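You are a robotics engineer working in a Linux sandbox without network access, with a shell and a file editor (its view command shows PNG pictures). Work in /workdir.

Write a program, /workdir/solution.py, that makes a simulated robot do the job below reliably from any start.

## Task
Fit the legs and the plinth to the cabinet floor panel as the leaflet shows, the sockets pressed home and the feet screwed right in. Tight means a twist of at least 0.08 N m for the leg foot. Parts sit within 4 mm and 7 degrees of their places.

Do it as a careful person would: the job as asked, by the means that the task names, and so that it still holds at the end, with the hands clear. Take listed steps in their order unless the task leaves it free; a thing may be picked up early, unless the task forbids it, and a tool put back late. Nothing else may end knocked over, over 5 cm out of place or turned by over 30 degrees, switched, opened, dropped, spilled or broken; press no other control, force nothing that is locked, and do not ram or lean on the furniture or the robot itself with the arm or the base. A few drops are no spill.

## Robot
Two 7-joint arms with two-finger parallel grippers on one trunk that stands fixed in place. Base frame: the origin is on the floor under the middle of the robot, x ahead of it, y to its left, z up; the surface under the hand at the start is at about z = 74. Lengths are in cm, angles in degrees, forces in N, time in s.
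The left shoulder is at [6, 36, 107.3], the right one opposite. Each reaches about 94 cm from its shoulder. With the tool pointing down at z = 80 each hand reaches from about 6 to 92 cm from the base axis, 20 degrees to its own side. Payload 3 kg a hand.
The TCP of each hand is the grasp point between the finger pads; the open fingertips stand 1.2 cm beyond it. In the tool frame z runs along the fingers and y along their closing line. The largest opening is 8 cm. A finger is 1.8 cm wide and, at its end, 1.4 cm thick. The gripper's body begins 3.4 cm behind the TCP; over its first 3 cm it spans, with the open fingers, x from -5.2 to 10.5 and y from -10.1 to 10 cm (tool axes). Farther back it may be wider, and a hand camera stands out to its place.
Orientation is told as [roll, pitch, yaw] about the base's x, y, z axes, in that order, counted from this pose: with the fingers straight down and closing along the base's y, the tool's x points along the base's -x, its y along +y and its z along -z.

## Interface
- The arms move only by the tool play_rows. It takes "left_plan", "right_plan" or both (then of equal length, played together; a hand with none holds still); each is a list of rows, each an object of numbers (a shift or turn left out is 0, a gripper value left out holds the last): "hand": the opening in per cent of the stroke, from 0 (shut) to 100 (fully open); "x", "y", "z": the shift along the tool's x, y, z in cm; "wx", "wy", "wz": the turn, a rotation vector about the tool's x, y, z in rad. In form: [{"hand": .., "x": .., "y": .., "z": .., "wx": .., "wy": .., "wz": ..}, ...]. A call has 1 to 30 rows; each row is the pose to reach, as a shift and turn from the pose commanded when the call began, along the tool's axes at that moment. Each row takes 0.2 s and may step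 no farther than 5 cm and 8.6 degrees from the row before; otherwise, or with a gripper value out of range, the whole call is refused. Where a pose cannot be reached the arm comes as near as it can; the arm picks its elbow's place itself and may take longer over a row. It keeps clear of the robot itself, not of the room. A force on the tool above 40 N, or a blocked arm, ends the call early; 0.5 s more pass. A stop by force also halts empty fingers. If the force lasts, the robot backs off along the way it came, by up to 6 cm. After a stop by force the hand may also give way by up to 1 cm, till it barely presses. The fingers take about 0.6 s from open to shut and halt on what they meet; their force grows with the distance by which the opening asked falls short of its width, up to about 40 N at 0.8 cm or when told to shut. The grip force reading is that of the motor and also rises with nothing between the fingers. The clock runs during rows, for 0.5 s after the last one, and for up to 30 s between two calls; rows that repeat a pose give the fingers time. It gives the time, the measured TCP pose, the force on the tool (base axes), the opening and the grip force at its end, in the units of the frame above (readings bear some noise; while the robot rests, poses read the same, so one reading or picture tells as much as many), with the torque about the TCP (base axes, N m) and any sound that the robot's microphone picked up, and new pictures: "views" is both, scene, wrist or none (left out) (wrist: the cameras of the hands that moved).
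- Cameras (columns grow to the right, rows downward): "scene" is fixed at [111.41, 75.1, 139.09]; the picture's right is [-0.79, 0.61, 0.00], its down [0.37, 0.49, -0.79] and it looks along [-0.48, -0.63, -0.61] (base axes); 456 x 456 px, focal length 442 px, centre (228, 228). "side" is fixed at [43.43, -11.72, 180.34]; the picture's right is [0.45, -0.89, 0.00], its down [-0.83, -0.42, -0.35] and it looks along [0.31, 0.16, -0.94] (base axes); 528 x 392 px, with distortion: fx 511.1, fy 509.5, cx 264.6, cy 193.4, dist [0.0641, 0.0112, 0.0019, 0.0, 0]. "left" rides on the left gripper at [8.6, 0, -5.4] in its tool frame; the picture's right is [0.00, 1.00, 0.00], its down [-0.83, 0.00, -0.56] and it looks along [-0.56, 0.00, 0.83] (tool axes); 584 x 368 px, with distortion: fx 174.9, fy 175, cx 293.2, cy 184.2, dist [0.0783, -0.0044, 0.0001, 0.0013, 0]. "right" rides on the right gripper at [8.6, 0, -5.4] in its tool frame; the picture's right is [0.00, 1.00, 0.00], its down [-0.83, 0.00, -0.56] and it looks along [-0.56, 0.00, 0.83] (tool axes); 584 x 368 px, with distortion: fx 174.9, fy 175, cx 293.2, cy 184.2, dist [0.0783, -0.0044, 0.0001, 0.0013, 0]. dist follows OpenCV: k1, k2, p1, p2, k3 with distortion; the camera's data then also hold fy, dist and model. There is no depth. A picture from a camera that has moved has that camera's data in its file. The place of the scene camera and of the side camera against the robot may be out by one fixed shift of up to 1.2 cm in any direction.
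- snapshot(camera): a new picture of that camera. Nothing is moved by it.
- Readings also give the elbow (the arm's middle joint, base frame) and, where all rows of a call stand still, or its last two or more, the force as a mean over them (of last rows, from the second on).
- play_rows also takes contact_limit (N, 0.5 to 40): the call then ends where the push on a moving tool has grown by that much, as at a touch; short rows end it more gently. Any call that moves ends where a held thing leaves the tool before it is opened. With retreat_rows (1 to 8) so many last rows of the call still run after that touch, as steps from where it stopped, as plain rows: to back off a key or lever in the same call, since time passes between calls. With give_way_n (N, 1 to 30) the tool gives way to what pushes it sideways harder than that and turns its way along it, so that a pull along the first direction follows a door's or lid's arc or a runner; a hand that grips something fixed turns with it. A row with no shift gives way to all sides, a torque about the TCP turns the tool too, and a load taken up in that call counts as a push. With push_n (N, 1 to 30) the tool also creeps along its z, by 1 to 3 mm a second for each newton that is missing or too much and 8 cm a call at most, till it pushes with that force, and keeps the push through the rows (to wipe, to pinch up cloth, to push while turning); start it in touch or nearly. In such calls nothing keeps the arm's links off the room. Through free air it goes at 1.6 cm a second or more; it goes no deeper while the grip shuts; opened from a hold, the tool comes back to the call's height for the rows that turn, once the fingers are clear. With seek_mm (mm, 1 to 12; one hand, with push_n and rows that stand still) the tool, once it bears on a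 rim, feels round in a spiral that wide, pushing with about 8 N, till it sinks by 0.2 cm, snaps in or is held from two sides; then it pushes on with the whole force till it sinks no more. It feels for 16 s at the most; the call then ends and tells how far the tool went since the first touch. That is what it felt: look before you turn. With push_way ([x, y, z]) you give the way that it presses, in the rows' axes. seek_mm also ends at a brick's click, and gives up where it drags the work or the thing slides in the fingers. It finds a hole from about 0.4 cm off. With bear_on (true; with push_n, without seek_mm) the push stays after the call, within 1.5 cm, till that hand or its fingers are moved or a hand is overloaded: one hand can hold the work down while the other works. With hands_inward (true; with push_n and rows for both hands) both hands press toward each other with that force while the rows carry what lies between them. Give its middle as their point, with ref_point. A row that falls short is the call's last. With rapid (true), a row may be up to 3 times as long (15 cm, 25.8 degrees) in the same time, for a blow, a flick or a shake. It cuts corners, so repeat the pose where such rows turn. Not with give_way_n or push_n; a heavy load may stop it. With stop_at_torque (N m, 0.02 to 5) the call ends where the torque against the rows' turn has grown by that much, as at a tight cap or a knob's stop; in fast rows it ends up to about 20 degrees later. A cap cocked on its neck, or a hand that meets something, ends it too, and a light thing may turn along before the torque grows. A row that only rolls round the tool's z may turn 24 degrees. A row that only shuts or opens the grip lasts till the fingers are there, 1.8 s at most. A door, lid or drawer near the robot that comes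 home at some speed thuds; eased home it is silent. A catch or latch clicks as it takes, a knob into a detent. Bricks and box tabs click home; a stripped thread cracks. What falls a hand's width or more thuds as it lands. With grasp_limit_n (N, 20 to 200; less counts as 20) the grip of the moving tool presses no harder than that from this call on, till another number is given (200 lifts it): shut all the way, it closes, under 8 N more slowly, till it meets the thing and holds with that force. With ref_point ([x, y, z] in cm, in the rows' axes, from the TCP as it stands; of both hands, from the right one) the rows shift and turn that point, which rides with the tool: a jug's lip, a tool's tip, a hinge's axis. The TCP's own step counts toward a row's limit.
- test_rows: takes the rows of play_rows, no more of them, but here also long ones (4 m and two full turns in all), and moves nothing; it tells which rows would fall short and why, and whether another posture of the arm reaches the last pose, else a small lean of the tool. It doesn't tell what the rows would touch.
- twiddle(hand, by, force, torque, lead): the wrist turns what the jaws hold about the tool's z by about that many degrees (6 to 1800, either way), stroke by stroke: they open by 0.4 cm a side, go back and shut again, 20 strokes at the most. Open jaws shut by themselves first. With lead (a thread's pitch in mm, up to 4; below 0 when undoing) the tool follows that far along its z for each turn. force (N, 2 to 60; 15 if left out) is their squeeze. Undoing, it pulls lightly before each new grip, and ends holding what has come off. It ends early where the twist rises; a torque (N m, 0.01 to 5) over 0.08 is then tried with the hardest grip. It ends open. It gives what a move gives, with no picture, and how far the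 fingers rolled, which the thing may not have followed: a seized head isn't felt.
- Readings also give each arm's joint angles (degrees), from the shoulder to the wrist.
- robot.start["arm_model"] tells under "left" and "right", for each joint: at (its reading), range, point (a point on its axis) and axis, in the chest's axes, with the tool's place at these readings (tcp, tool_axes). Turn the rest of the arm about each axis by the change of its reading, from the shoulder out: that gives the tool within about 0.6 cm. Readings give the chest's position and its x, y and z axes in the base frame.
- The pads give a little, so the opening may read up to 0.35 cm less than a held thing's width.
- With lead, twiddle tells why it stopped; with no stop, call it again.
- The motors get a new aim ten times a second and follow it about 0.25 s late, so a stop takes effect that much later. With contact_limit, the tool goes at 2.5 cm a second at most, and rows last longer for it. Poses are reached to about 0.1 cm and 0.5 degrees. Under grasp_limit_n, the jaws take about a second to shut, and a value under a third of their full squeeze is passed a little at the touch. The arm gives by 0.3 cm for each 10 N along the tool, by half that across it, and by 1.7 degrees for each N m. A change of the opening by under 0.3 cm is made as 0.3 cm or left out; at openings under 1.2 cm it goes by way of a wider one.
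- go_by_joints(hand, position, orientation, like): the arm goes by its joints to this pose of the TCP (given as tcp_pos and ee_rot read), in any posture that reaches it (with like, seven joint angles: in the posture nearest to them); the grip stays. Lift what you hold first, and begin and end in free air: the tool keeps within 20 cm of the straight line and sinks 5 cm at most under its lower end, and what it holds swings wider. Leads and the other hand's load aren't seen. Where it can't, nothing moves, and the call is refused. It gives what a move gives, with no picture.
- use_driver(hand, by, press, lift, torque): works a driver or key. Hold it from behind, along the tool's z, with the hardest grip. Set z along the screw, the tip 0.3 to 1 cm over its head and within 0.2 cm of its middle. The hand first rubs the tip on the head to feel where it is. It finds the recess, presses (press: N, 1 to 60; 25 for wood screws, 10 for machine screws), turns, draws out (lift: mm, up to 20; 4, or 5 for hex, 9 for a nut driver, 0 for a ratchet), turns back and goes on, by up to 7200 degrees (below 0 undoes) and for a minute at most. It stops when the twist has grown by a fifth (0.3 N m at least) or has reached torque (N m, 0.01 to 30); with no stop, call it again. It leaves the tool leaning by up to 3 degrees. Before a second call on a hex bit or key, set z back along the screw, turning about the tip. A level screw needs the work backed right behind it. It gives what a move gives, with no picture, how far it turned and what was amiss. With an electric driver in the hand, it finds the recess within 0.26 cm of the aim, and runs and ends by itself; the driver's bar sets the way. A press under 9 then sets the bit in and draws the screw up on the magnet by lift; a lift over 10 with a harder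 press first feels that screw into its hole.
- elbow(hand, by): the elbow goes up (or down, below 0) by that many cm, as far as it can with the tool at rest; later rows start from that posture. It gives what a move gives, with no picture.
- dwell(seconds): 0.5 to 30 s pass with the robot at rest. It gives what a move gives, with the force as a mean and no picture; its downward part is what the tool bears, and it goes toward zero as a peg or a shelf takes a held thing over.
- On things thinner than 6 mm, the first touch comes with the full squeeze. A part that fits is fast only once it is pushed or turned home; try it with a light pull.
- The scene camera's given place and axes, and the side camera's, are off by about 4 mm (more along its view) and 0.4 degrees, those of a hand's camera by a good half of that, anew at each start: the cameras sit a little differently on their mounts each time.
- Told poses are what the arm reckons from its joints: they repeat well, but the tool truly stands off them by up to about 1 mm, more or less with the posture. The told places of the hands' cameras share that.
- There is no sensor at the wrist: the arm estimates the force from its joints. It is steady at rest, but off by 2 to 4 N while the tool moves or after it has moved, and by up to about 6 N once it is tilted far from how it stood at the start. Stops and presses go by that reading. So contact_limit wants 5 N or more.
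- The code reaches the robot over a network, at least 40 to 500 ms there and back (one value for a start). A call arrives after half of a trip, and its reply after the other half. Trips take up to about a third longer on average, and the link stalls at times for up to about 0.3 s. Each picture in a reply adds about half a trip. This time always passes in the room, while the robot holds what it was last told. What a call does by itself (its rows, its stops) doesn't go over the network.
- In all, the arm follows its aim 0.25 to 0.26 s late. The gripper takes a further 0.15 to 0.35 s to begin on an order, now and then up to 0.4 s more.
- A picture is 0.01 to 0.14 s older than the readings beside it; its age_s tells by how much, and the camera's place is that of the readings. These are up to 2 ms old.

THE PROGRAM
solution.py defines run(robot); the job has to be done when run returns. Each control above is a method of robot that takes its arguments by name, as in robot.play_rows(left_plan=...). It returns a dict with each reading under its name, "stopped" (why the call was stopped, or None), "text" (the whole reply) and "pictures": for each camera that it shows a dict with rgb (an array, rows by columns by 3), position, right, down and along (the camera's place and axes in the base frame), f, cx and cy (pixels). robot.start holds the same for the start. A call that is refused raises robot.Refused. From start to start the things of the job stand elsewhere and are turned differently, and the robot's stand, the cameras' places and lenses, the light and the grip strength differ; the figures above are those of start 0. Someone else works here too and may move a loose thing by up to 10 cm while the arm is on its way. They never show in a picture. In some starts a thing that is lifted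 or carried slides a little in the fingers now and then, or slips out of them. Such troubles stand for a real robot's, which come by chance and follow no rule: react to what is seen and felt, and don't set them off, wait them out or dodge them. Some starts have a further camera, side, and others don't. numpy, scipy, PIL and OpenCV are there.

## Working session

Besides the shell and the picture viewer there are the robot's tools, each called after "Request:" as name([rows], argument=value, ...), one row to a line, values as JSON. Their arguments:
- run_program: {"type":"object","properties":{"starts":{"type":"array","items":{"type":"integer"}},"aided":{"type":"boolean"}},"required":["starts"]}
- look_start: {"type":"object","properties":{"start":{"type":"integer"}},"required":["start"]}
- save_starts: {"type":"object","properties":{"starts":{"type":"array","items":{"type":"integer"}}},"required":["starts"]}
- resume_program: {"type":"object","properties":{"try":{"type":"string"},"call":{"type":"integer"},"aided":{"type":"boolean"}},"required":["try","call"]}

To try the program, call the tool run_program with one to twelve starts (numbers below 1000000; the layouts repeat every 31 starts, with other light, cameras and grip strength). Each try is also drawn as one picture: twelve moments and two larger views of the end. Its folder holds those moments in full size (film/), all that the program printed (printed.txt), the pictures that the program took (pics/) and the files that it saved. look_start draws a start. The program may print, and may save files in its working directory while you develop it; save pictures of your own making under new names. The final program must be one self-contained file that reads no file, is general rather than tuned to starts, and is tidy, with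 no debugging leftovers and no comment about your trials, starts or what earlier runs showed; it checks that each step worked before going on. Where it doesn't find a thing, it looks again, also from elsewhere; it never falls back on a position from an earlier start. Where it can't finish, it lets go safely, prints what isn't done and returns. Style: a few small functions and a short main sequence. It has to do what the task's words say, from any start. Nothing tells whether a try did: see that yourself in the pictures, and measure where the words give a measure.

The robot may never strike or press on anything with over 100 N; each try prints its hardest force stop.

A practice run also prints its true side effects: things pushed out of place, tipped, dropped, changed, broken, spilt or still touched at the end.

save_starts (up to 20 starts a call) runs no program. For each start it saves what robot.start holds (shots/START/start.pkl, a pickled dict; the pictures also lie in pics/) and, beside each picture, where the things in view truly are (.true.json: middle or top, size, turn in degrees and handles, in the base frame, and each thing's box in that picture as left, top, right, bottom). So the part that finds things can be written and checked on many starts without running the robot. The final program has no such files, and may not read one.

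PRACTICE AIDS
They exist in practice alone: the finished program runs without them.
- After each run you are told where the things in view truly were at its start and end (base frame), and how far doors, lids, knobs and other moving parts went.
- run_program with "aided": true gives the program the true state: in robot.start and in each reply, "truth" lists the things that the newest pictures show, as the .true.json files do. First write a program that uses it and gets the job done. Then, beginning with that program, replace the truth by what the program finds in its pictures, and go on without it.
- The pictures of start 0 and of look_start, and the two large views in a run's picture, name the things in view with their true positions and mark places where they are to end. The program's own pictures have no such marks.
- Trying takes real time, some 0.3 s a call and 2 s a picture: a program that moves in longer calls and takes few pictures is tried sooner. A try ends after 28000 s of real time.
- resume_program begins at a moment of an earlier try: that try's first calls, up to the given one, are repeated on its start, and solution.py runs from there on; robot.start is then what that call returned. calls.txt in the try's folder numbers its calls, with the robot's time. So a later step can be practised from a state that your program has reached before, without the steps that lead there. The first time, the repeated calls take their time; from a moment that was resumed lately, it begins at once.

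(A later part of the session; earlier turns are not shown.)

Request:
run_program(starts=[706,707,709,711], aided=true)

```text
start 706: the program ran to its end; ended at 1067 s after 552 calls; force stops 0; side effects: none; picture: runs/063_start706/film.png
truly, at the start (base frame, cm): cabinet floor panel middle [72.7, 14.1, 74.9], turned -88.0 degrees; leg tube middle [82.7, -6.1, 80.2], turned -89.0 degrees; leg tube middle [82.8, -12.1, 80.2], turned -89.0 degrees; leg tube middle [82.8, -18.1, 80.2], turned -89.0 degrees; leg tube middle [82.9, -24.1, 80.2], turned -89.0 degrees; plinth clip middle [81.8, 45.3, 77.1], turned -106.0 degrees; plinth clip middle [79.4, 36.7, 77.1], turned -106.0 degrees; plinth middle [76.6, 54.1, 83.6], turned -16.0 degrees; leg socket middle [65.5, 49.9, 77.1], turned -106.0 degrees; leg foot middle [64.2, -10.3, 76.1], turned -89.0 degrees; leg socket middle [63.1, 41.2, 77.1], turned -106.0 degrees; leg foot middle [64.4, -20.3, 76.1], turned -89.0 degrees; leg socket middle [73.2, 47.7, 77.1], turned -106.0 degrees; leg foot middle [73.2, -10.2, 76.1], turned -89.0 degrees; leg socket middle [70.8, 39.1, 77.1], turned -106.0 degrees; leg foot middle [75.7, -29.5, 75.7], turned 54.0 degrees
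truly, at the end (base frame, cm): cabinet floor panel middle [69.4, 14.8, 74.9], turned -86.0 degrees; leg tube middle [60.3, 5.3, 82.0], turned -86.0 degrees; leg tube middle [59.2, 22.9, 82.0], turned -86.0 degrees; leg tube middle [76.3, 24.0, 82.0], turned -87.0 degrees; leg tube middle [77.4, 6.4, 82.0], turned -89.0 degrees; plinth clip middle [77.2, 24.0, 79.1], turned -88.0 degrees; plinth clip middle [78.2, 6.5, 79.1], turned -84.0 degrees; plinth middle [76.6, 54.1, 83.6], turned -16.0 degrees; leg socket middle [76.3, 24.0, 76.5], turned -86.0 degrees; leg foot middle [76.3, 24.0, 89.0], turned -57.0 degrees; leg socket middle [60.3, 5.3, 76.5], turned -86.0 degrees; leg foot middle [77.4, 6.4, 87.4], turned -58.0 degrees; leg socket middle [77.4, 6.4, 76.6], turned 94.0 degrees; leg foot middle [59.2, 22.9, 89.0], turned -68.0 degrees; leg socket middle [59.2, 22.9, 76.6], turned -86.0 degrees; leg foot middle [60.3, 5.3, 89.0], turned 74.0 degrees
Trouble: the jaws did not close on a foot as they should.
Stopping: test over.
Not done: 3 x foot, 1 x plinth.

start 707: the program ran to its end; ended at 907 s after 475 calls; force stops 0; side effects: none; picture: runs/063_start707/film.png
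truly, at the start (base frame, cm): cabinet floor panel middle [69.4, 17.5, 74.9], turned -90.0 degrees; leg tube middle [85.6, -2.1, 80.2], turned -91.0 degrees; leg tube middle [85.5, -8.1, 80.2], turned -91.0 degrees; leg tube middle [85.4, -14.1, 80.2], turned -91.0 degrees; leg tube middle [85.3, -20.1, 80.2], turned -91.0 degrees; plinth clip middle [76.9, 50.2, 77.1], turned -88.0 degrees; plinth clip middle [77.2, 41.2, 77.1], turned -88.0 degrees; plinth middle [69.2, 57.0, 83.6], turned 2.0 degrees; leg socket middle [60.0, 49.5, 77.1], turned -88.0 degrees; leg foot middle [67.1, -5.7, 76.1], turned -91.0 degrees; leg socket middle [60.4, 40.5, 77.1], turned -88.0 degrees; leg foot middle [66.9, -15.7, 76.1], turned -91.0 degrees; leg socket middle [68.0, 49.8, 77.1], turned -88.0 degrees; leg foot middle [76.1, -5.9, 76.1], turned -91.0 degrees; leg socket middle [68.4, 40.8, 77.1], turned -88.0 degrees; leg foot middle [75.9, -15.9, 76.1], turned -91.0 degrees
truly, at the end (base frame, cm): cabinet floor panel middle [69.2, 18.3, 74.9], turned -89.0 degrees; leg tube middle [59.7, 9.3, 82.0], turned -88.0 degrees; leg tube middle [59.3, 26.9, 82.0], turned -89.0 degrees; leg tube middle [77.0, 9.7, 82.0], turned -91.0 degrees; leg tube middle [76.5, 27.3, 82.0], turned -89.0 degrees; plinth clip middle [77.3, 27.4, 79.1], turned -91.0 degrees; plinth clip middle [77.8, 9.8, 79.1], turned -89.0 degrees; plinth middle [69.2, 57.0, 83.6], turned 2.0 degrees; leg socket middle [76.5, 27.3, 76.5], turned -89.0 degrees; leg foot middle [76.5, 27.3, 89.0], turned -62.0 degrees; leg socket middle [59.3, 26.9, 76.6], turned -89.0 degrees; leg foot middle [77.0, 9.7, 87.4], turned -63.0 degrees; leg socket middle [76.9, 9.7, 76.6], turned 91.0 degrees; leg foot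 middle [59.7, 9.3, 89.0], turned -61.0 degrees; leg socket middle [59.7, 9.3, 76.5], turned -89.0 degrees; leg foot middle [59.3, 26.9, 89.0], turned -58.0 degrees
Stopping: test over.
Not done: 3 x foot, 1 x plinth.

start 709: the program ran to its end; ended at 1038 s after 486 calls; force stops 0; side effects: none; picture: runs/063_start709/film.png
truly, at the start (base frame, cm): cabinet floor panel middle [71.1, 7.0, 74.9], turned -89.0 degrees; leg tube middle [84.5, -11.3, 80.2], turned -89.0 degrees; leg tube middle [84.6, -17.3, 80.2], turned -89.0 degrees; leg tube middle [84.6, -23.3, 80.2], turned -89.0 degrees; leg tube middle [84.7, -29.3, 80.2], turned -89.0 degrees; plinth clip middle [81.9, 37.4, 77.1], turned -92.0 degrees; plinth clip middle [81.6, 28.4, 77.1], turned -92.0 degrees; plinth middle [74.7, 44.7, 83.6], turned -2.0 degrees; leg socket middle [65.0, 38.0, 77.1], turned -92.0 degrees; leg foot middle [66.1, -15.5, 76.1], turned -89.0 degrees; leg socket middle [64.7, 29.0, 77.1], turned -92.0 degrees; leg foot middle [66.2, -25.5, 76.1], turned -89.0 degrees; leg socket middle [73.0, 37.7, 77.1], turned -92.0 degrees; leg foot middle [75.1, -15.4, 76.1], turned -89.0 degrees; leg socket middle [72.7, 28.7, 77.1], turned -92.0 degrees; leg foot middle [75.2, -25.4, 76.1], turned -89.0 degrees
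truly, at the end (base frame, cm): cabinet floor panel middle [66.8, 8.0, 74.9], turned -88.0 degrees; leg tube middle [57.4, -1.1, 82.0], turned -88.0 degrees; leg tube middle [56.9, 16.5, 82.0], turned -88.0 degrees; leg tube middle [74.6, -0.5, 82.0], turned -90.0 degrees; leg tube middle [74.0, 17.1, 82.0], turned -88.0 degrees; plinth clip middle [74.9, 17.1, 79.1], turned -92.0 degrees; plinth clip middle [75.4, -0.5, 79.1], turned -87.0 degrees; plinth middle [74.7, 44.7, 83.6], turned -2.0 degrees; leg socket middle [74.0, 17.0, 76.5], turned -88.0 degrees; leg foot middle [74.0, 17.1, 89.0], turned -59.0 degrees; leg socket middle [57.4, -1.1, 76.5], turned -88.0 degrees; leg foot middle [56.8, 16.5, 89.0], turned -59.0 degrees; leg socket middle [74.6, -0.5, 76.6], turned 92.0 degrees; leg foot middle [57.4, -1.1, 89.0], turned -100.0 degrees; leg socket middle [56.8, 16.5, 76.5], turned -88.0 degrees; leg foot middle [74.5, -0.6, 87.4], turned -71.0 degrees
Stopping: test over.
Not done: 3 x foot, 1 x plinth.

start 711: the program ran to its end; ended at 1191 s after 563 calls; force stops 0; side effects: none; picture: runs/063_start711/film.png
truly, at the start (base frame, cm): cabinet floor panel middle [72.4, 15.2, 74.9], turned -99.0 degrees; leg tube middle [84.8, -6.7, 80.2], turned -90.0 degrees; leg tube middle [84.7, -12.7, 80.2], turned -90.0 degrees; leg tube middle [84.7, -18.7, 80.2], turned -90.0 degrees; leg tube middle [84.6, -24.7, 80.2], turned -90.0 degrees; plinth clip middle [84.0, 47.2, 77.1], turned -89.0 degrees; plinth clip middle [84.1, 38.2, 77.1], turned -89.0 degrees; plinth middle [76.6, 54.2, 83.6], turned 1.0 degrees; leg socket middle [67.2, 47.1, 77.1], turned -89.0 degrees; leg foot middle [66.3, -10.5, 76.1], turned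 -90.0 degrees; leg socket middle [67.2, 38.1, 77.1], turned -89.0 degrees; leg foot middle [64.8, -28.7, 75.8], turned -17.0 degrees; leg socket middle [75.2, 47.1, 77.1], turned -89.0 degrees; leg foot middle [75.3, -10.6, 76.1], turned -90.0 degrees; leg socket middle [75.2, 38.1, 77.1], turned -89.0 degrees; leg foot middle [75.2, -20.6, 76.1], turned -90.0 degrees
truly, at the end (base frame, cm): cabinet floor panel middle [68.7, 16.4, 74.9], turned -98.0 degrees; leg tube middle [57.9, 9.0, 82.0], turned -38.0 degrees; leg tube middle [60.4, 26.4, 82.0], turned -98.0 degrees; leg tube middle [75.0, 6.7, 82.0], turned -100.0 degrees; leg tube middle [77.4, 24.1, 82.0], turned -98.0 degrees; plinth clip middle [78.2, 24.0, 79.1], turned -100.0 degrees; plinth clip middle [75.8, 6.6, 79.1], turned -96.0 degrees; plinth middle [76.6, 54.2, 83.6], turned 0.0 degrees; leg socket middle [77.4, 24.0, 76.5], turned -98.0 degrees; leg foot middle [77.4, 24.1, 89.0], turned -66.0 degrees; leg socket middle [57.9, 9.0, 76.5], turned -98.0 degrees; leg foot middle [57.9, 9.0, 89.0], turned -85.0 degrees; leg socket middle [75.0, 6.7, 76.6], turned 82.0 degrees; leg foot middle [60.4, 26.4, 89.0], turned -54.0 degrees; leg socket middle [60.3, 26.4, 76.5], turned -98.0 degrees; leg foot middle [75.0, 6.7, 87.4], turned -67.0 degrees
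Trouble: a clip is not where it was.
Stopping: test over.
Not done: 3 x foot, 1 x plinth.
```

```bash
cd /workdir && ls && cat mk.sh && wc -l src/*.py
```

```text
L.py
U.py
__pycache__
a.txt
b.txt
base.py
c1.py
c2.py
c3.py
cases.pkl
clean_042.py
clean_054.py
clean_061.py
dev.py
devlog.py
e1.py
e10.py
e2.py
e3.py
e4.py
e5.py
e6.py
e7.py
e8.py
e9.py
ed.py
feet.pkl
found
geo.py
h1.py
h10.py
h11.py
h12.py
h13.py
h14.py
h15.py
h16.py
h17.py
h18.py
h19.py
h2.py
h20.py
h21.py
h22.py
h23.py
h24.py
h25.py
h26.py
h27.py
h28.py
h29.py
h3.py
h30.py
h31.py
h32.py
h33.py
h34.py
h35.py
h36.py
h37.py
h38.py
h39.py
h4.py
h40.py
h41.py
h42.py
h43.py
h44.py
h5.py
h50.py
h51.py
h52.err
h52.out
h52.py
h53.py
h54.py
h55.py
h56.py
h57.py
h58.py
h59.py
h6.py
h60.py
h61.py
h62.py
h63.py
h64.py
h65.py
h66.py
h67.py
h68.py
h69.py
h7.py
h70.py
h71.py
h72.pkl
h72.py
h73.py
h74.py
h75.pkl
h75.py
h76.pkl
h76.py
h77.out
h77.pkl
h77.py
h78.py
h8.py
h80.py
h81.py
h82.py
h83.py
h84.py
h85.py
h86.py
h87.py
h88.py
h89.py
h9.py
h90.py
held.pkl
inhand.pkl
lg.sh
lr.sh
lt.sh
lu.sh
m1.py
mk.sh
mont.py
nm.sh
o.png
o1.png
o2.png
o608.png
p.out
p1.py
pics
q.py
runs
shots
solution.py
src
src_v1
src_v10
src_v11
src_v2
src_v3
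src_v4
src_v5
src_v6
src_v7
src_v8
src_v9
start0
t1.py
t10.py
t11.py
t2.py
t3.py
t4.py
t5.py
t6.py
t7.py
t8.py
t9.py
tp.py
tp1.txt
tp2.txt
trays.pkl
tt.py
tubes.pkl
u1.py
u2.py
u3.py
u4.py
u5.py
u6.py
u7.py
u8.py
v
vm.py
x0.py
x1.py
x2.py
xd.py
xe.py
xf.py
xg.py
xh.py
xk.py
xl.py
xm.py
xr.py
xs.py
xt.py
#!/bin/bash
# mk.sh [extra files]: solution.py = src/* + extras
cd /workdir; python3 - "$@" <<'PY'
import sys,glob
open('solution.py','w').write('\n\n'.join(open(f).read() for f in sorted(glob.glob('src/*.py')))+''.join(open(f).read() for f in sys.argv[1:]))
PY
python3 -m py_compile solution.py && wc -l solution.py
  172 src/a_geometry.py
  443 src/b_vision.py
  171 src/c_arm.py
  304 src/d_bench.py
  204 src/e_plan.py
  392 src/f_steps.py
 1686 total
```

```bash
cd /workdir && cat nm.sh && ./nm.sh 063 | head -120
```

```text
#!/bin/bash
# nm.sh batch : near misses
for r in runs/$1*; do grep -E "UPSET|CRASH|check_load.*q0\.[0-4]|sits.*q0\.[0-4]|follow_panel.*q0\.[0-5]|poking|feel_way|turning_move|above 40|inspect False" $r/log.txt | sed -E 's/ +/ /g; s/^[0-9]+s //' | cut -c1-130 | sed "s/^/${r:14} /"; done
706 #383 feel_way h12.27
706 #407 feel_way h12.41
706 #430 feel_way h12.35
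706 #444 UPSET the jaws did not close on a foot as they should pick <- fit_parts <- fit_parts <- assemble
706 #530 feel_way h12.18
706 #535 sits v129 foot 3 q0.44 err[0.03 0.08 0. ] yaw0.0 lean0.0/0
707 #386 feel_way h12.40
707 #409 feel_way h12.34
707 #433 feel_way h12.01
707 #456 feel_way h11.93
709 #399 feel_way h11.97
709 #423 feel_way h11.89
709 #446 feel_way h12.42
709 #468 feel_way h12.12
711 #346 UPSET a clip is not where it was sight
711 #445 poking_move left -5.3 lean 30 slack 1.8 roll 131 at [82.2 25.95 79.79]
711 #470 check_load v112 foot q0.45 w5.23 err[-0.13 -0.13 -0.17] yaw0.0 lean0.3/0
711 #476 feel_way h12.19
711 #499 feel_way h12.40
711 #521 feel_way h12.47
711 #544 feel_way h11.88
```

```bash
cd /workdir && ./mk.sh && cp solution.py clean_064.py && cat src/f_steps.py
```

```text
1696 solution.py
# ---------------------------------------------------------------- taking and carrying

def approach(bench, arm, part, grasp, grip=None):
    """Bring the open hand over a part, looking at it on the way down, and go down to the grasp."""
    long = part.kind == 'plinth'  # only a picture from higher up shows both its ends
    height = max(20 if long else HOVER, SAFE_LEVEL + 2 - (bench.where(part) @ grasp)[2, 3])
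    arm.widths = grip or KINDS[part.kind].grip
    bench.make_way(arm)
    views = [bench.look_across(arm, part.pose @ grasp)] if (part.kind, part.leg) == ('tube', None) else []
    bench.travel(arm, arm.leant(raised(bench.where(part) @ grasp, height)), width=arm.widths[1] + ROOM)
    for _ in range(4):
        view = arm.look()
        if bench.sight(part, view, views) < 0.5 and height < HOVER + 2:
            break
        views, height = views + [view] * long, HOVER
        arm.must_go(raised(bench.where(part) @ grasp, HOVER), step=1.2)
    goal = bench.where(part) @ grasp
    arm.must_go(shifted(goal, 4 * unit(UP - goal[2, 1] * goal[:3, 1])), step=1.2)  # square to the closing line
    if arm.lower(goal) > 0.6:
        raise Upset(f'the hand met something on its way down to a {part.kind}')


def pick(bench, arm, part, grasp, grip=None):
    part.handled = True
    approach(bench, arm, part, grasp, grip)
    arm.grip(0)
    if not arm.holds():
        raise Upset(f'the jaws did not close on a {part.kind} as they should')
    part.pose, part.leg, part.done = bench.where(part), None, False
    miss = place(inv(arm.pose), (part.pose @ grasp)[:3, 3]) * (1, 0, 1)
    arm.load, arm.held = part, shifted(inv(grasp), miss)
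    arm.must_go(raised(arm.pose, 3.2), step=0.8)


def check_plinth(arm, view):
    """See that the plinth has not slid down or tipped in the jaws; the camera looks along its top."""
    sags = 14.5 - place(inv(arm.pose @ arm.held), plinth_top(view))[:, 2]
    arm.held = arm.held @ frame(-np.clip(sags.mean(), -0.5, 3) * UP)
    if sags.max() > 0.9:
        raise Upset('the plinth has slid in the jaws')


def check_load(bench, arm, view):
    """Measure how the part sits in the jaws, where it may have slid down or aside."""
    kind, before = arm.load.kind, arm.pose @ arm.held
    others = bench.things() + arm.fingers()

    def best(shape, starts, freedom, pivot, reaches=(0.4, 0.3, 0.2, 0.2)):
        def measure(at, reach):
            return [edges(view, shape, at, reach, others + [(kind, at)] * (shape != kind), rows=330)]
        return max((fit(measure, start, freedom, pivot, reaches, fewest=12) for start in starts),
                   key=lambda found: found[1] - 0.1 * norm((before - found[0])[:3, 3]))
    jaws = frame(arm.pose[:3, 3], heading(arm.pose @ frame(yaw=90)) - 90)
    play, slides = (0.06, 0.1, 0.15, 0.1, 0.7, 0.2), np.arange(0, 3.7 if kind == 'tube' else 2.5, 0.3)
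    pose, quality = best(kind, [raised(before, -slid) for slid in slides[::2]], play, jaws)
    if quality < 0.75 and kind == 'socket':  # held by the corners of its boss, it may have twisted
        other = best(kind, [pose @ frame(yaw=turn) for turn in range(-30, 31, 6)], (*play[:5], 5), jaws)
        pose, quality = other if other[1] > quality + 0.08 else (pose, quality)
    if quality < 0.7 and kind != 'tube':
        starts = [shifted(before, aside * jaws[:3, 0] - slid * UP)
                  for aside in np.arange(-1, 1.1, 0.25) for slid in slides]
        other = best(kind, starts, (0.12, *play[1:]), jaws, (0.2, 0.15, 0.1, 0.1))
        pose, quality = other if other[1] > quality + 0.2 * (kind != 'clip') else (pose, quality)
    if kind == 'tube':  # only its ends tell how far it has slid, and only its spigot how it is turned
        pose = raised(pose, (before - pose)[2, 3])
        starts = [raised(pose, -slid) @ frame(yaw=turn) for slid in slides[::2] for turn in (0, 30)]
        pose = raised(pose, (best('ends', starts, (0.1, 0.1, 0.3, 0, 0, 8), None)[0] - pose)[2, 3])
        starts = [pose @ frame(yaw=turn) for turn in range(0, 60, 12)]
        pose = pose @ frame(yaw=heading(best('spigot', starts, (0.1, 0.1, 0.05, 0, 0, 8), None)[0]) - heading(pose))
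    if quality > 0.5:
        arm.held = inv(arm.pose) @ pose
    return quality


def line_up(bench, arm, leg):
    """Carry the load over its leg and sight both. Gives the hand's pose with the load at height 0."""
    kind = arm.load.kind
    low = KINDS[kind].entry + KINDS[kind].hover
    height = max(low, SAFE_LEVEL + 1 - PANEL_TOP) if kind in ('tube', 'plinth') else low

    def origin():
        turn = seat_rater(bench, arm, kind, leg)(inv(arm.held))[1]
        return bench.panel @ seat(kind, leg, 0) @ frame(yaw=turn) @ inv(arm.held)
    refound = False
    for _ in range(5):
        before, hover = bench.panel, raised(origin(), height)
        if kind == 'tube':  # so that the spigot does not show against the dark socket
            hover = shifted(hover, hover[:3, 0] * (-4, -4, 0))
        bench.travel(arm, arm.leant(hover))
        view, hiding = arm.look(), [(kind, arm.pose @ arm.held)]
        if not arm.holds():
            raise Upset(f'a {kind} has slipped out of the jaws')
        if kind == 'plinth':
            check_plinth(arm, view)
        elif height == low:
            check_load(bench, arm, view)
        if bench.follow_panel([view], hiding) < 0.5 and not refound:
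            bench.refind_panel(arm)
            refound = True
        elif height == low and norm(bench.panel - before) < 1:
            return shifted(origin(), bench.tube_top_offset(view, leg, hiding) * (kind in ('clip', 'foot')))
        height = low
    raise Upset(f'a {kind} could not be lined up with its place')


def let_go(arm):
    """Open the jaws and draw the hand straight up."""
    arm.ease()
    arm.grip(min(arm.width + 1.4, 8))
    arm.load = None
    arm.go(arm.leant(raised(arm.pose, 5)), step=1.2)


def put_back(bench, arm):
    """Set the load down where it was taken; a tube goes on a free spot, and the plinth beside its stand."""
    part = arm.load
    if part.kind == 'tube':
        cost, pose = landing(part, inv(arm.held), set_down_spots(bench, part), rater(bench, arm, arm.width, HOVER, []))
        part.pose = pose if cost < np.inf else part.pose
    spot = part.pose @ frame((-6 * (part.kind == 'plinth'), 0, 0)) @ inv(arm.held)
    bench.travel(arm, arm.leant(raised(spot, 6)))
    arm.lower(raised(spot, TABLE - TRAY_TOP))
    let_go(arm)


def slide_panel(bench, by):
    """Slide the panel along the table by one of its legs, unless the shift is small; true if it was done."""
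    tops = [bench.fitted('foot', leg) or bench.fitted('tube', leg) or bench.fitted('socket', leg)
            for leg in (2, 3, 0, 1)]
    handle = next((top for top in tops if top and top.done), None)
    if norm(by) < 1.4 or not handle:
        return False
    arm, grasp = upright_grasp(bench, handle, [grasp for grasp, _ in grasps(handle.kind) if lean(grasp) < 1])
    approach(bench, arm, handle, grasp)
    arm.grip(0)
    arm.go(shifted(arm.pose, by), step=0.4)
    bench.panel = shifted(bench.panel, by)
    let_go(arm)
    bench.refind_panel(arm)
    return True


def take_tube_away(bench, part):
    """Lift a bare tube off its leg if only that keeps the hands from a fallen part; true if it was done."""
    for leg in range(4):
        tube, bare = bench.fitted('tube', leg), not bench.fitted('clip', leg) and not bench.fitted('foot', leg)
        if tube and bare and turning_move(bench, part, tube):
            arm, grasp = upright_grasp(bench, tube, [grasp for grasp, _ in grasps('tube')])
            pick(bench, arm, tube, grasp)
            put_back(bench, arm)
            return True
    return False


def turn_over(bench, kind):
    """Make room round a part that no hand can fit as it lies, or set it down more upright on a free spot."""
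    for part in sorted(bench.loose(kind), key=lambda part: part.pose[2, 2]):
        if slide_panel(bench, room_needed(bench, part)):
            return
        move = turning_move(bench, part) or take_tube_away(bench, part) and turning_move(bench, part)
        if move:
            arm, grasp, grip, pose = move
            pick(bench, arm, part, grasp, grip)
            part.pose = pose
            put_back(bench, arm)
            return
    raise Upset(f'no {kind} was found that a hand can bring to its place')


# ---------------------------------------------------------------- fitting

def sink(arm, origin, height):
    """Go straight down till the load is at a height or bears; gives the height reached."""
    arm.lower(raised(arm.pose, height - arm.over(origin)))
    return arm.over(origin)


def feel_way(arm, origin):
    """Feel round for the opening with the load on its rim; gives the height reached."""
    arm.press(8, seek_mm=6)
    return arm.over(origin)


def seat_socket(arm, origin):
    """Press till the pegs snap in. Once they are in the holes, the socket must not be lifted."""
    if sink(arm, origin, 0.7) > 1.8:
        return False
    arm.sounds = ''
    for _ in range(4):
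        arm.press(30, give_way_n=3)
        entered = arm.over(origin) < 0.6
        if entered and 'snap' not in arm.sounds:
            arm.go(raised(arm.pose, -0.3), raised(arm.pose, -0.3))
        arm.ease()
        if 'snap' in arm.sounds:
            return True
        if entered:
            arm.grip(arm.width + 1)
            arm.go(raised(arm.pose, 0.2))
            arm.grip(0)
        else:
            feel_way(arm, origin)
    if arm.over(origin) < 0.8:
        let_go(arm)
        raise Stuck('a socket does not snap home')
    return False


def seat_tube(arm, origin):
    """Try the tube on the socket, turned a little farther to either side each time, till the spigot drops in."""
    for pose in [arm.turned(angle) for angle in sorted(np.arange(-28, 32, 3.5), key=abs)]:
        arm.go(raised(pose, arm.over(pose)))
        height = sink(arm, origin, 0.2)
        if height < 1.4:
            arm.press(12)
            return True
        if height > 3.1:  # above the socket's rim: it has slid down in the jaws
            break
        arm.go(raised(arm.pose, 2.3), step=0.8)
    return False


def seat_clip(arm, origin):
    """Take the ring down the tube as far as the hand can follow; it slides the rest by itself.

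    Once the ring is over the tube it must not be lifted, or it may take the tube along.
    """
    if sink(arm, origin, 10.5) > 11.4:
        feel_way(arm, origin)
        arm.ease()
    if arm.over(origin) > 11.6:
        return False
    if sink(arm, origin, KINDS['clip'].release) > 9:
        arm.press(10, [arm.pose] * 5, give_way_n=3)
    return True


def seat_foot(arm, origin):
    """Press the stud into the mouth of the thread, which also rights a foot that hangs askew.

    A foot that seems a little high may only have slid in the jaws. It is not lifted, or it may take the tube along.
    """
    sink(arm, origin, 11.1)
    arm.press(16, give_way_n=2)
    if arm.over(origin) > 11.7:
        feel_way(arm, origin)
        arm.press(16, give_way_n=2)
    return arm.over(origin) < 12.6


def seat_plinth(arm, origin):
    """Slide the channels down over the clips' tabs till the plinth stands on the panel.

    What is met above the channels' mouths is not felt round on, for that would turn the clips.
    """
    if 0.7 < sink(arm, origin, -0.7) < 2.7:
        feel_way(arm, origin)
        sink(arm, origin, -0.7)
    return arm.over(origin) < 0.7


SEATERS = {'socket': seat_socket, 'tube': seat_tube, 'clip': seat_clip, 'foot': seat_foot, 'plinth': seat_plinth}


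def put_on(bench, arm, leg):
    """Fit the load to a leg, let go and see that it sits there."""
    part, spec = arm.load, KINDS[arm.load.kind]
    for _ in range(3):
        origin = line_up(bench, arm, leg)
        arm.must_go(arm.leant(raised(origin, spec.entry + 3)), step=1.2)
        arm.lower(raised(origin, spec.entry + 0.6))
        if SEATERS[part.kind](arm, origin):
            part.leg, part.pose = leg, seat(part.kind, leg, spec.release if part.kind == 'foot' else spec.home)
            let_go(arm)
            if not bench.inspect(arm, part):
                raise Upset(f'a {part.kind} does not sit in its place')
            part.handled, part.done = False, part.kind not in FINISHERS
            return
        arm.ease()
        arm.must_go(arm.leant(raised(origin, spec.entry + 3)), step=0.8)
    raise Upset(f'a {part.kind} did not go into its place')


def fit_parts(bench, kind):
    while bench.vacant(kind):
        slide_panel(bench, pull_needed(bench))
        move = next_move(bench, kind)
        if move.cost == np.inf:
            turn_over(bench, kind)
            raise Upset(f'a {kind} lay badly')
        pick(bench, move.arm, move.part, move.grasp)
        put_on(bench, move.arm, move.leg)


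def square_clip(bench, clip):
    """Push a clip's tab round with the fingertips till it points to the green edge."""
    for _ in range(10):
        turn = bench.clip_turn(clip)
        clip.done = abs(turn) < 5
        if clip.done:
            return
        if move := poking_move(bench, clip, -np.clip(turn, -25, 25)):
            arm, (start, *arc) = move
            bench.make_way(arm)
            bench.travel(arm, arm.leant(raised(start, 3)), width=0)
            if arm.lower(start) > 0.3:
                raise Upset('the hand met something on its way down to a clip')
            arm.must_go(*arc, step=0.3)
            arm.must_go(*arc[::-1], start, arm.leant(raised(start, 3)), step=1.2)
        elif not slide_panel(bench, free_shift(bench, (-2.5, 0, 0))):
            return


def screw_in(bench, foot):
    """Turn a foot in till it is tight, and see that it has gone right down."""
    slide_panel(bench, pull_needed(bench))
    arm, grasp = upright_grasp(bench, foot, [tool(2.9 * UP, yaw) for yaw in range(0, 360, 15)])
    approach(bench, arm, foot, grasp)
    tight = any(arm.screw() for _ in range(6))
    let_go(arm)
    if not tight:
        raise Upset('a foot does not come tight')
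    before, foot.pose = foot.pose, seat('foot', foot.leg, KINDS['foot'].home)
    foot.done = bench.inspect(arm, foot)
    if not foot.done:
        foot.pose = before
        raise Upset('a foot is tight but not right down')


def centre_plinth(bench, plinth):
    """Shift the plinth along, its clips swinging with it, till its ends are flush with the panel's sides."""
    arm, grasp = upright_grasp(bench, plinth, [grasp for grasp, _ in grasps('plinth')])
    for _ in range(5):
        offset = bench.plinth_offset(arm, plinth)
        plinth.done = abs(offset) < 0.16
        if plinth.done:
            return
        approach(bench, arm, plinth, grasp)
        arm.grip(0)
        arm.go(shifted(arm.pose, -offset * bench.panel[:3, 1]), step=0.1)
        let_go(arm)
    raise Stuck('the plinth does not come to the middle')


FINISHERS = {'clip': square_clip, 'foot': screw_in, 'plinth': centre_plinth}


# ---------------------------------------------------------------- the job

PATIENCE = 8  # how often one stage of the work may go wrong


def assemble(bench):
    """Go through the leaflet, from wherever the work stands."""
    bench.take_stock()
    for kind, spec in KINDS.items():
        fit_parts(bench, kind)
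        for part in (bench.fitted(kind, leg) for leg in spec.legs):
            if kind in FINISHERS and not part.done:
                FINISHERS[kind](bench, part)


def clear_hands(bench):
    """Set down what a hand still holds, and park both hands."""
    for arm in sorted(bench.arms, key=lambda arm: -norm(arm.pose - arm.rest)):
        with contextlib.suppress(Upset, arm.robot.Refused):
            if arm.load and arm.holds():
                arm.ease()
                put_back(bench, arm)
        with contextlib.suppress(Upset, arm.robot.Refused):
            if arm.load or arm.pose[2, 3] < SAFE_LEVEL + 2:
                let_go(arm)
            bench.park(arm)


def run(robot):
    bench, troubles = Bench(robot), Counter()
    while max(troubles.values(), default=0) < PATIENCE:
        try:
            assemble(bench)
            break
        except Stuck as trouble:
            print(f'Stopping: {trouble}.')
            break
        except (Upset, ValueError, robot.Refused) as trouble:
            print(f'Trouble: {trouble}.')
            troubles[bench.undone()] += 1
            for arm in bench.arms:
                arm.mishaps.append(arm.goal)
        finally:
            clear_hands(bench)
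    print(f'Not done: {bench.undone()}.' if bench.undone() else 'The legs and the plinth are fitted.')
```

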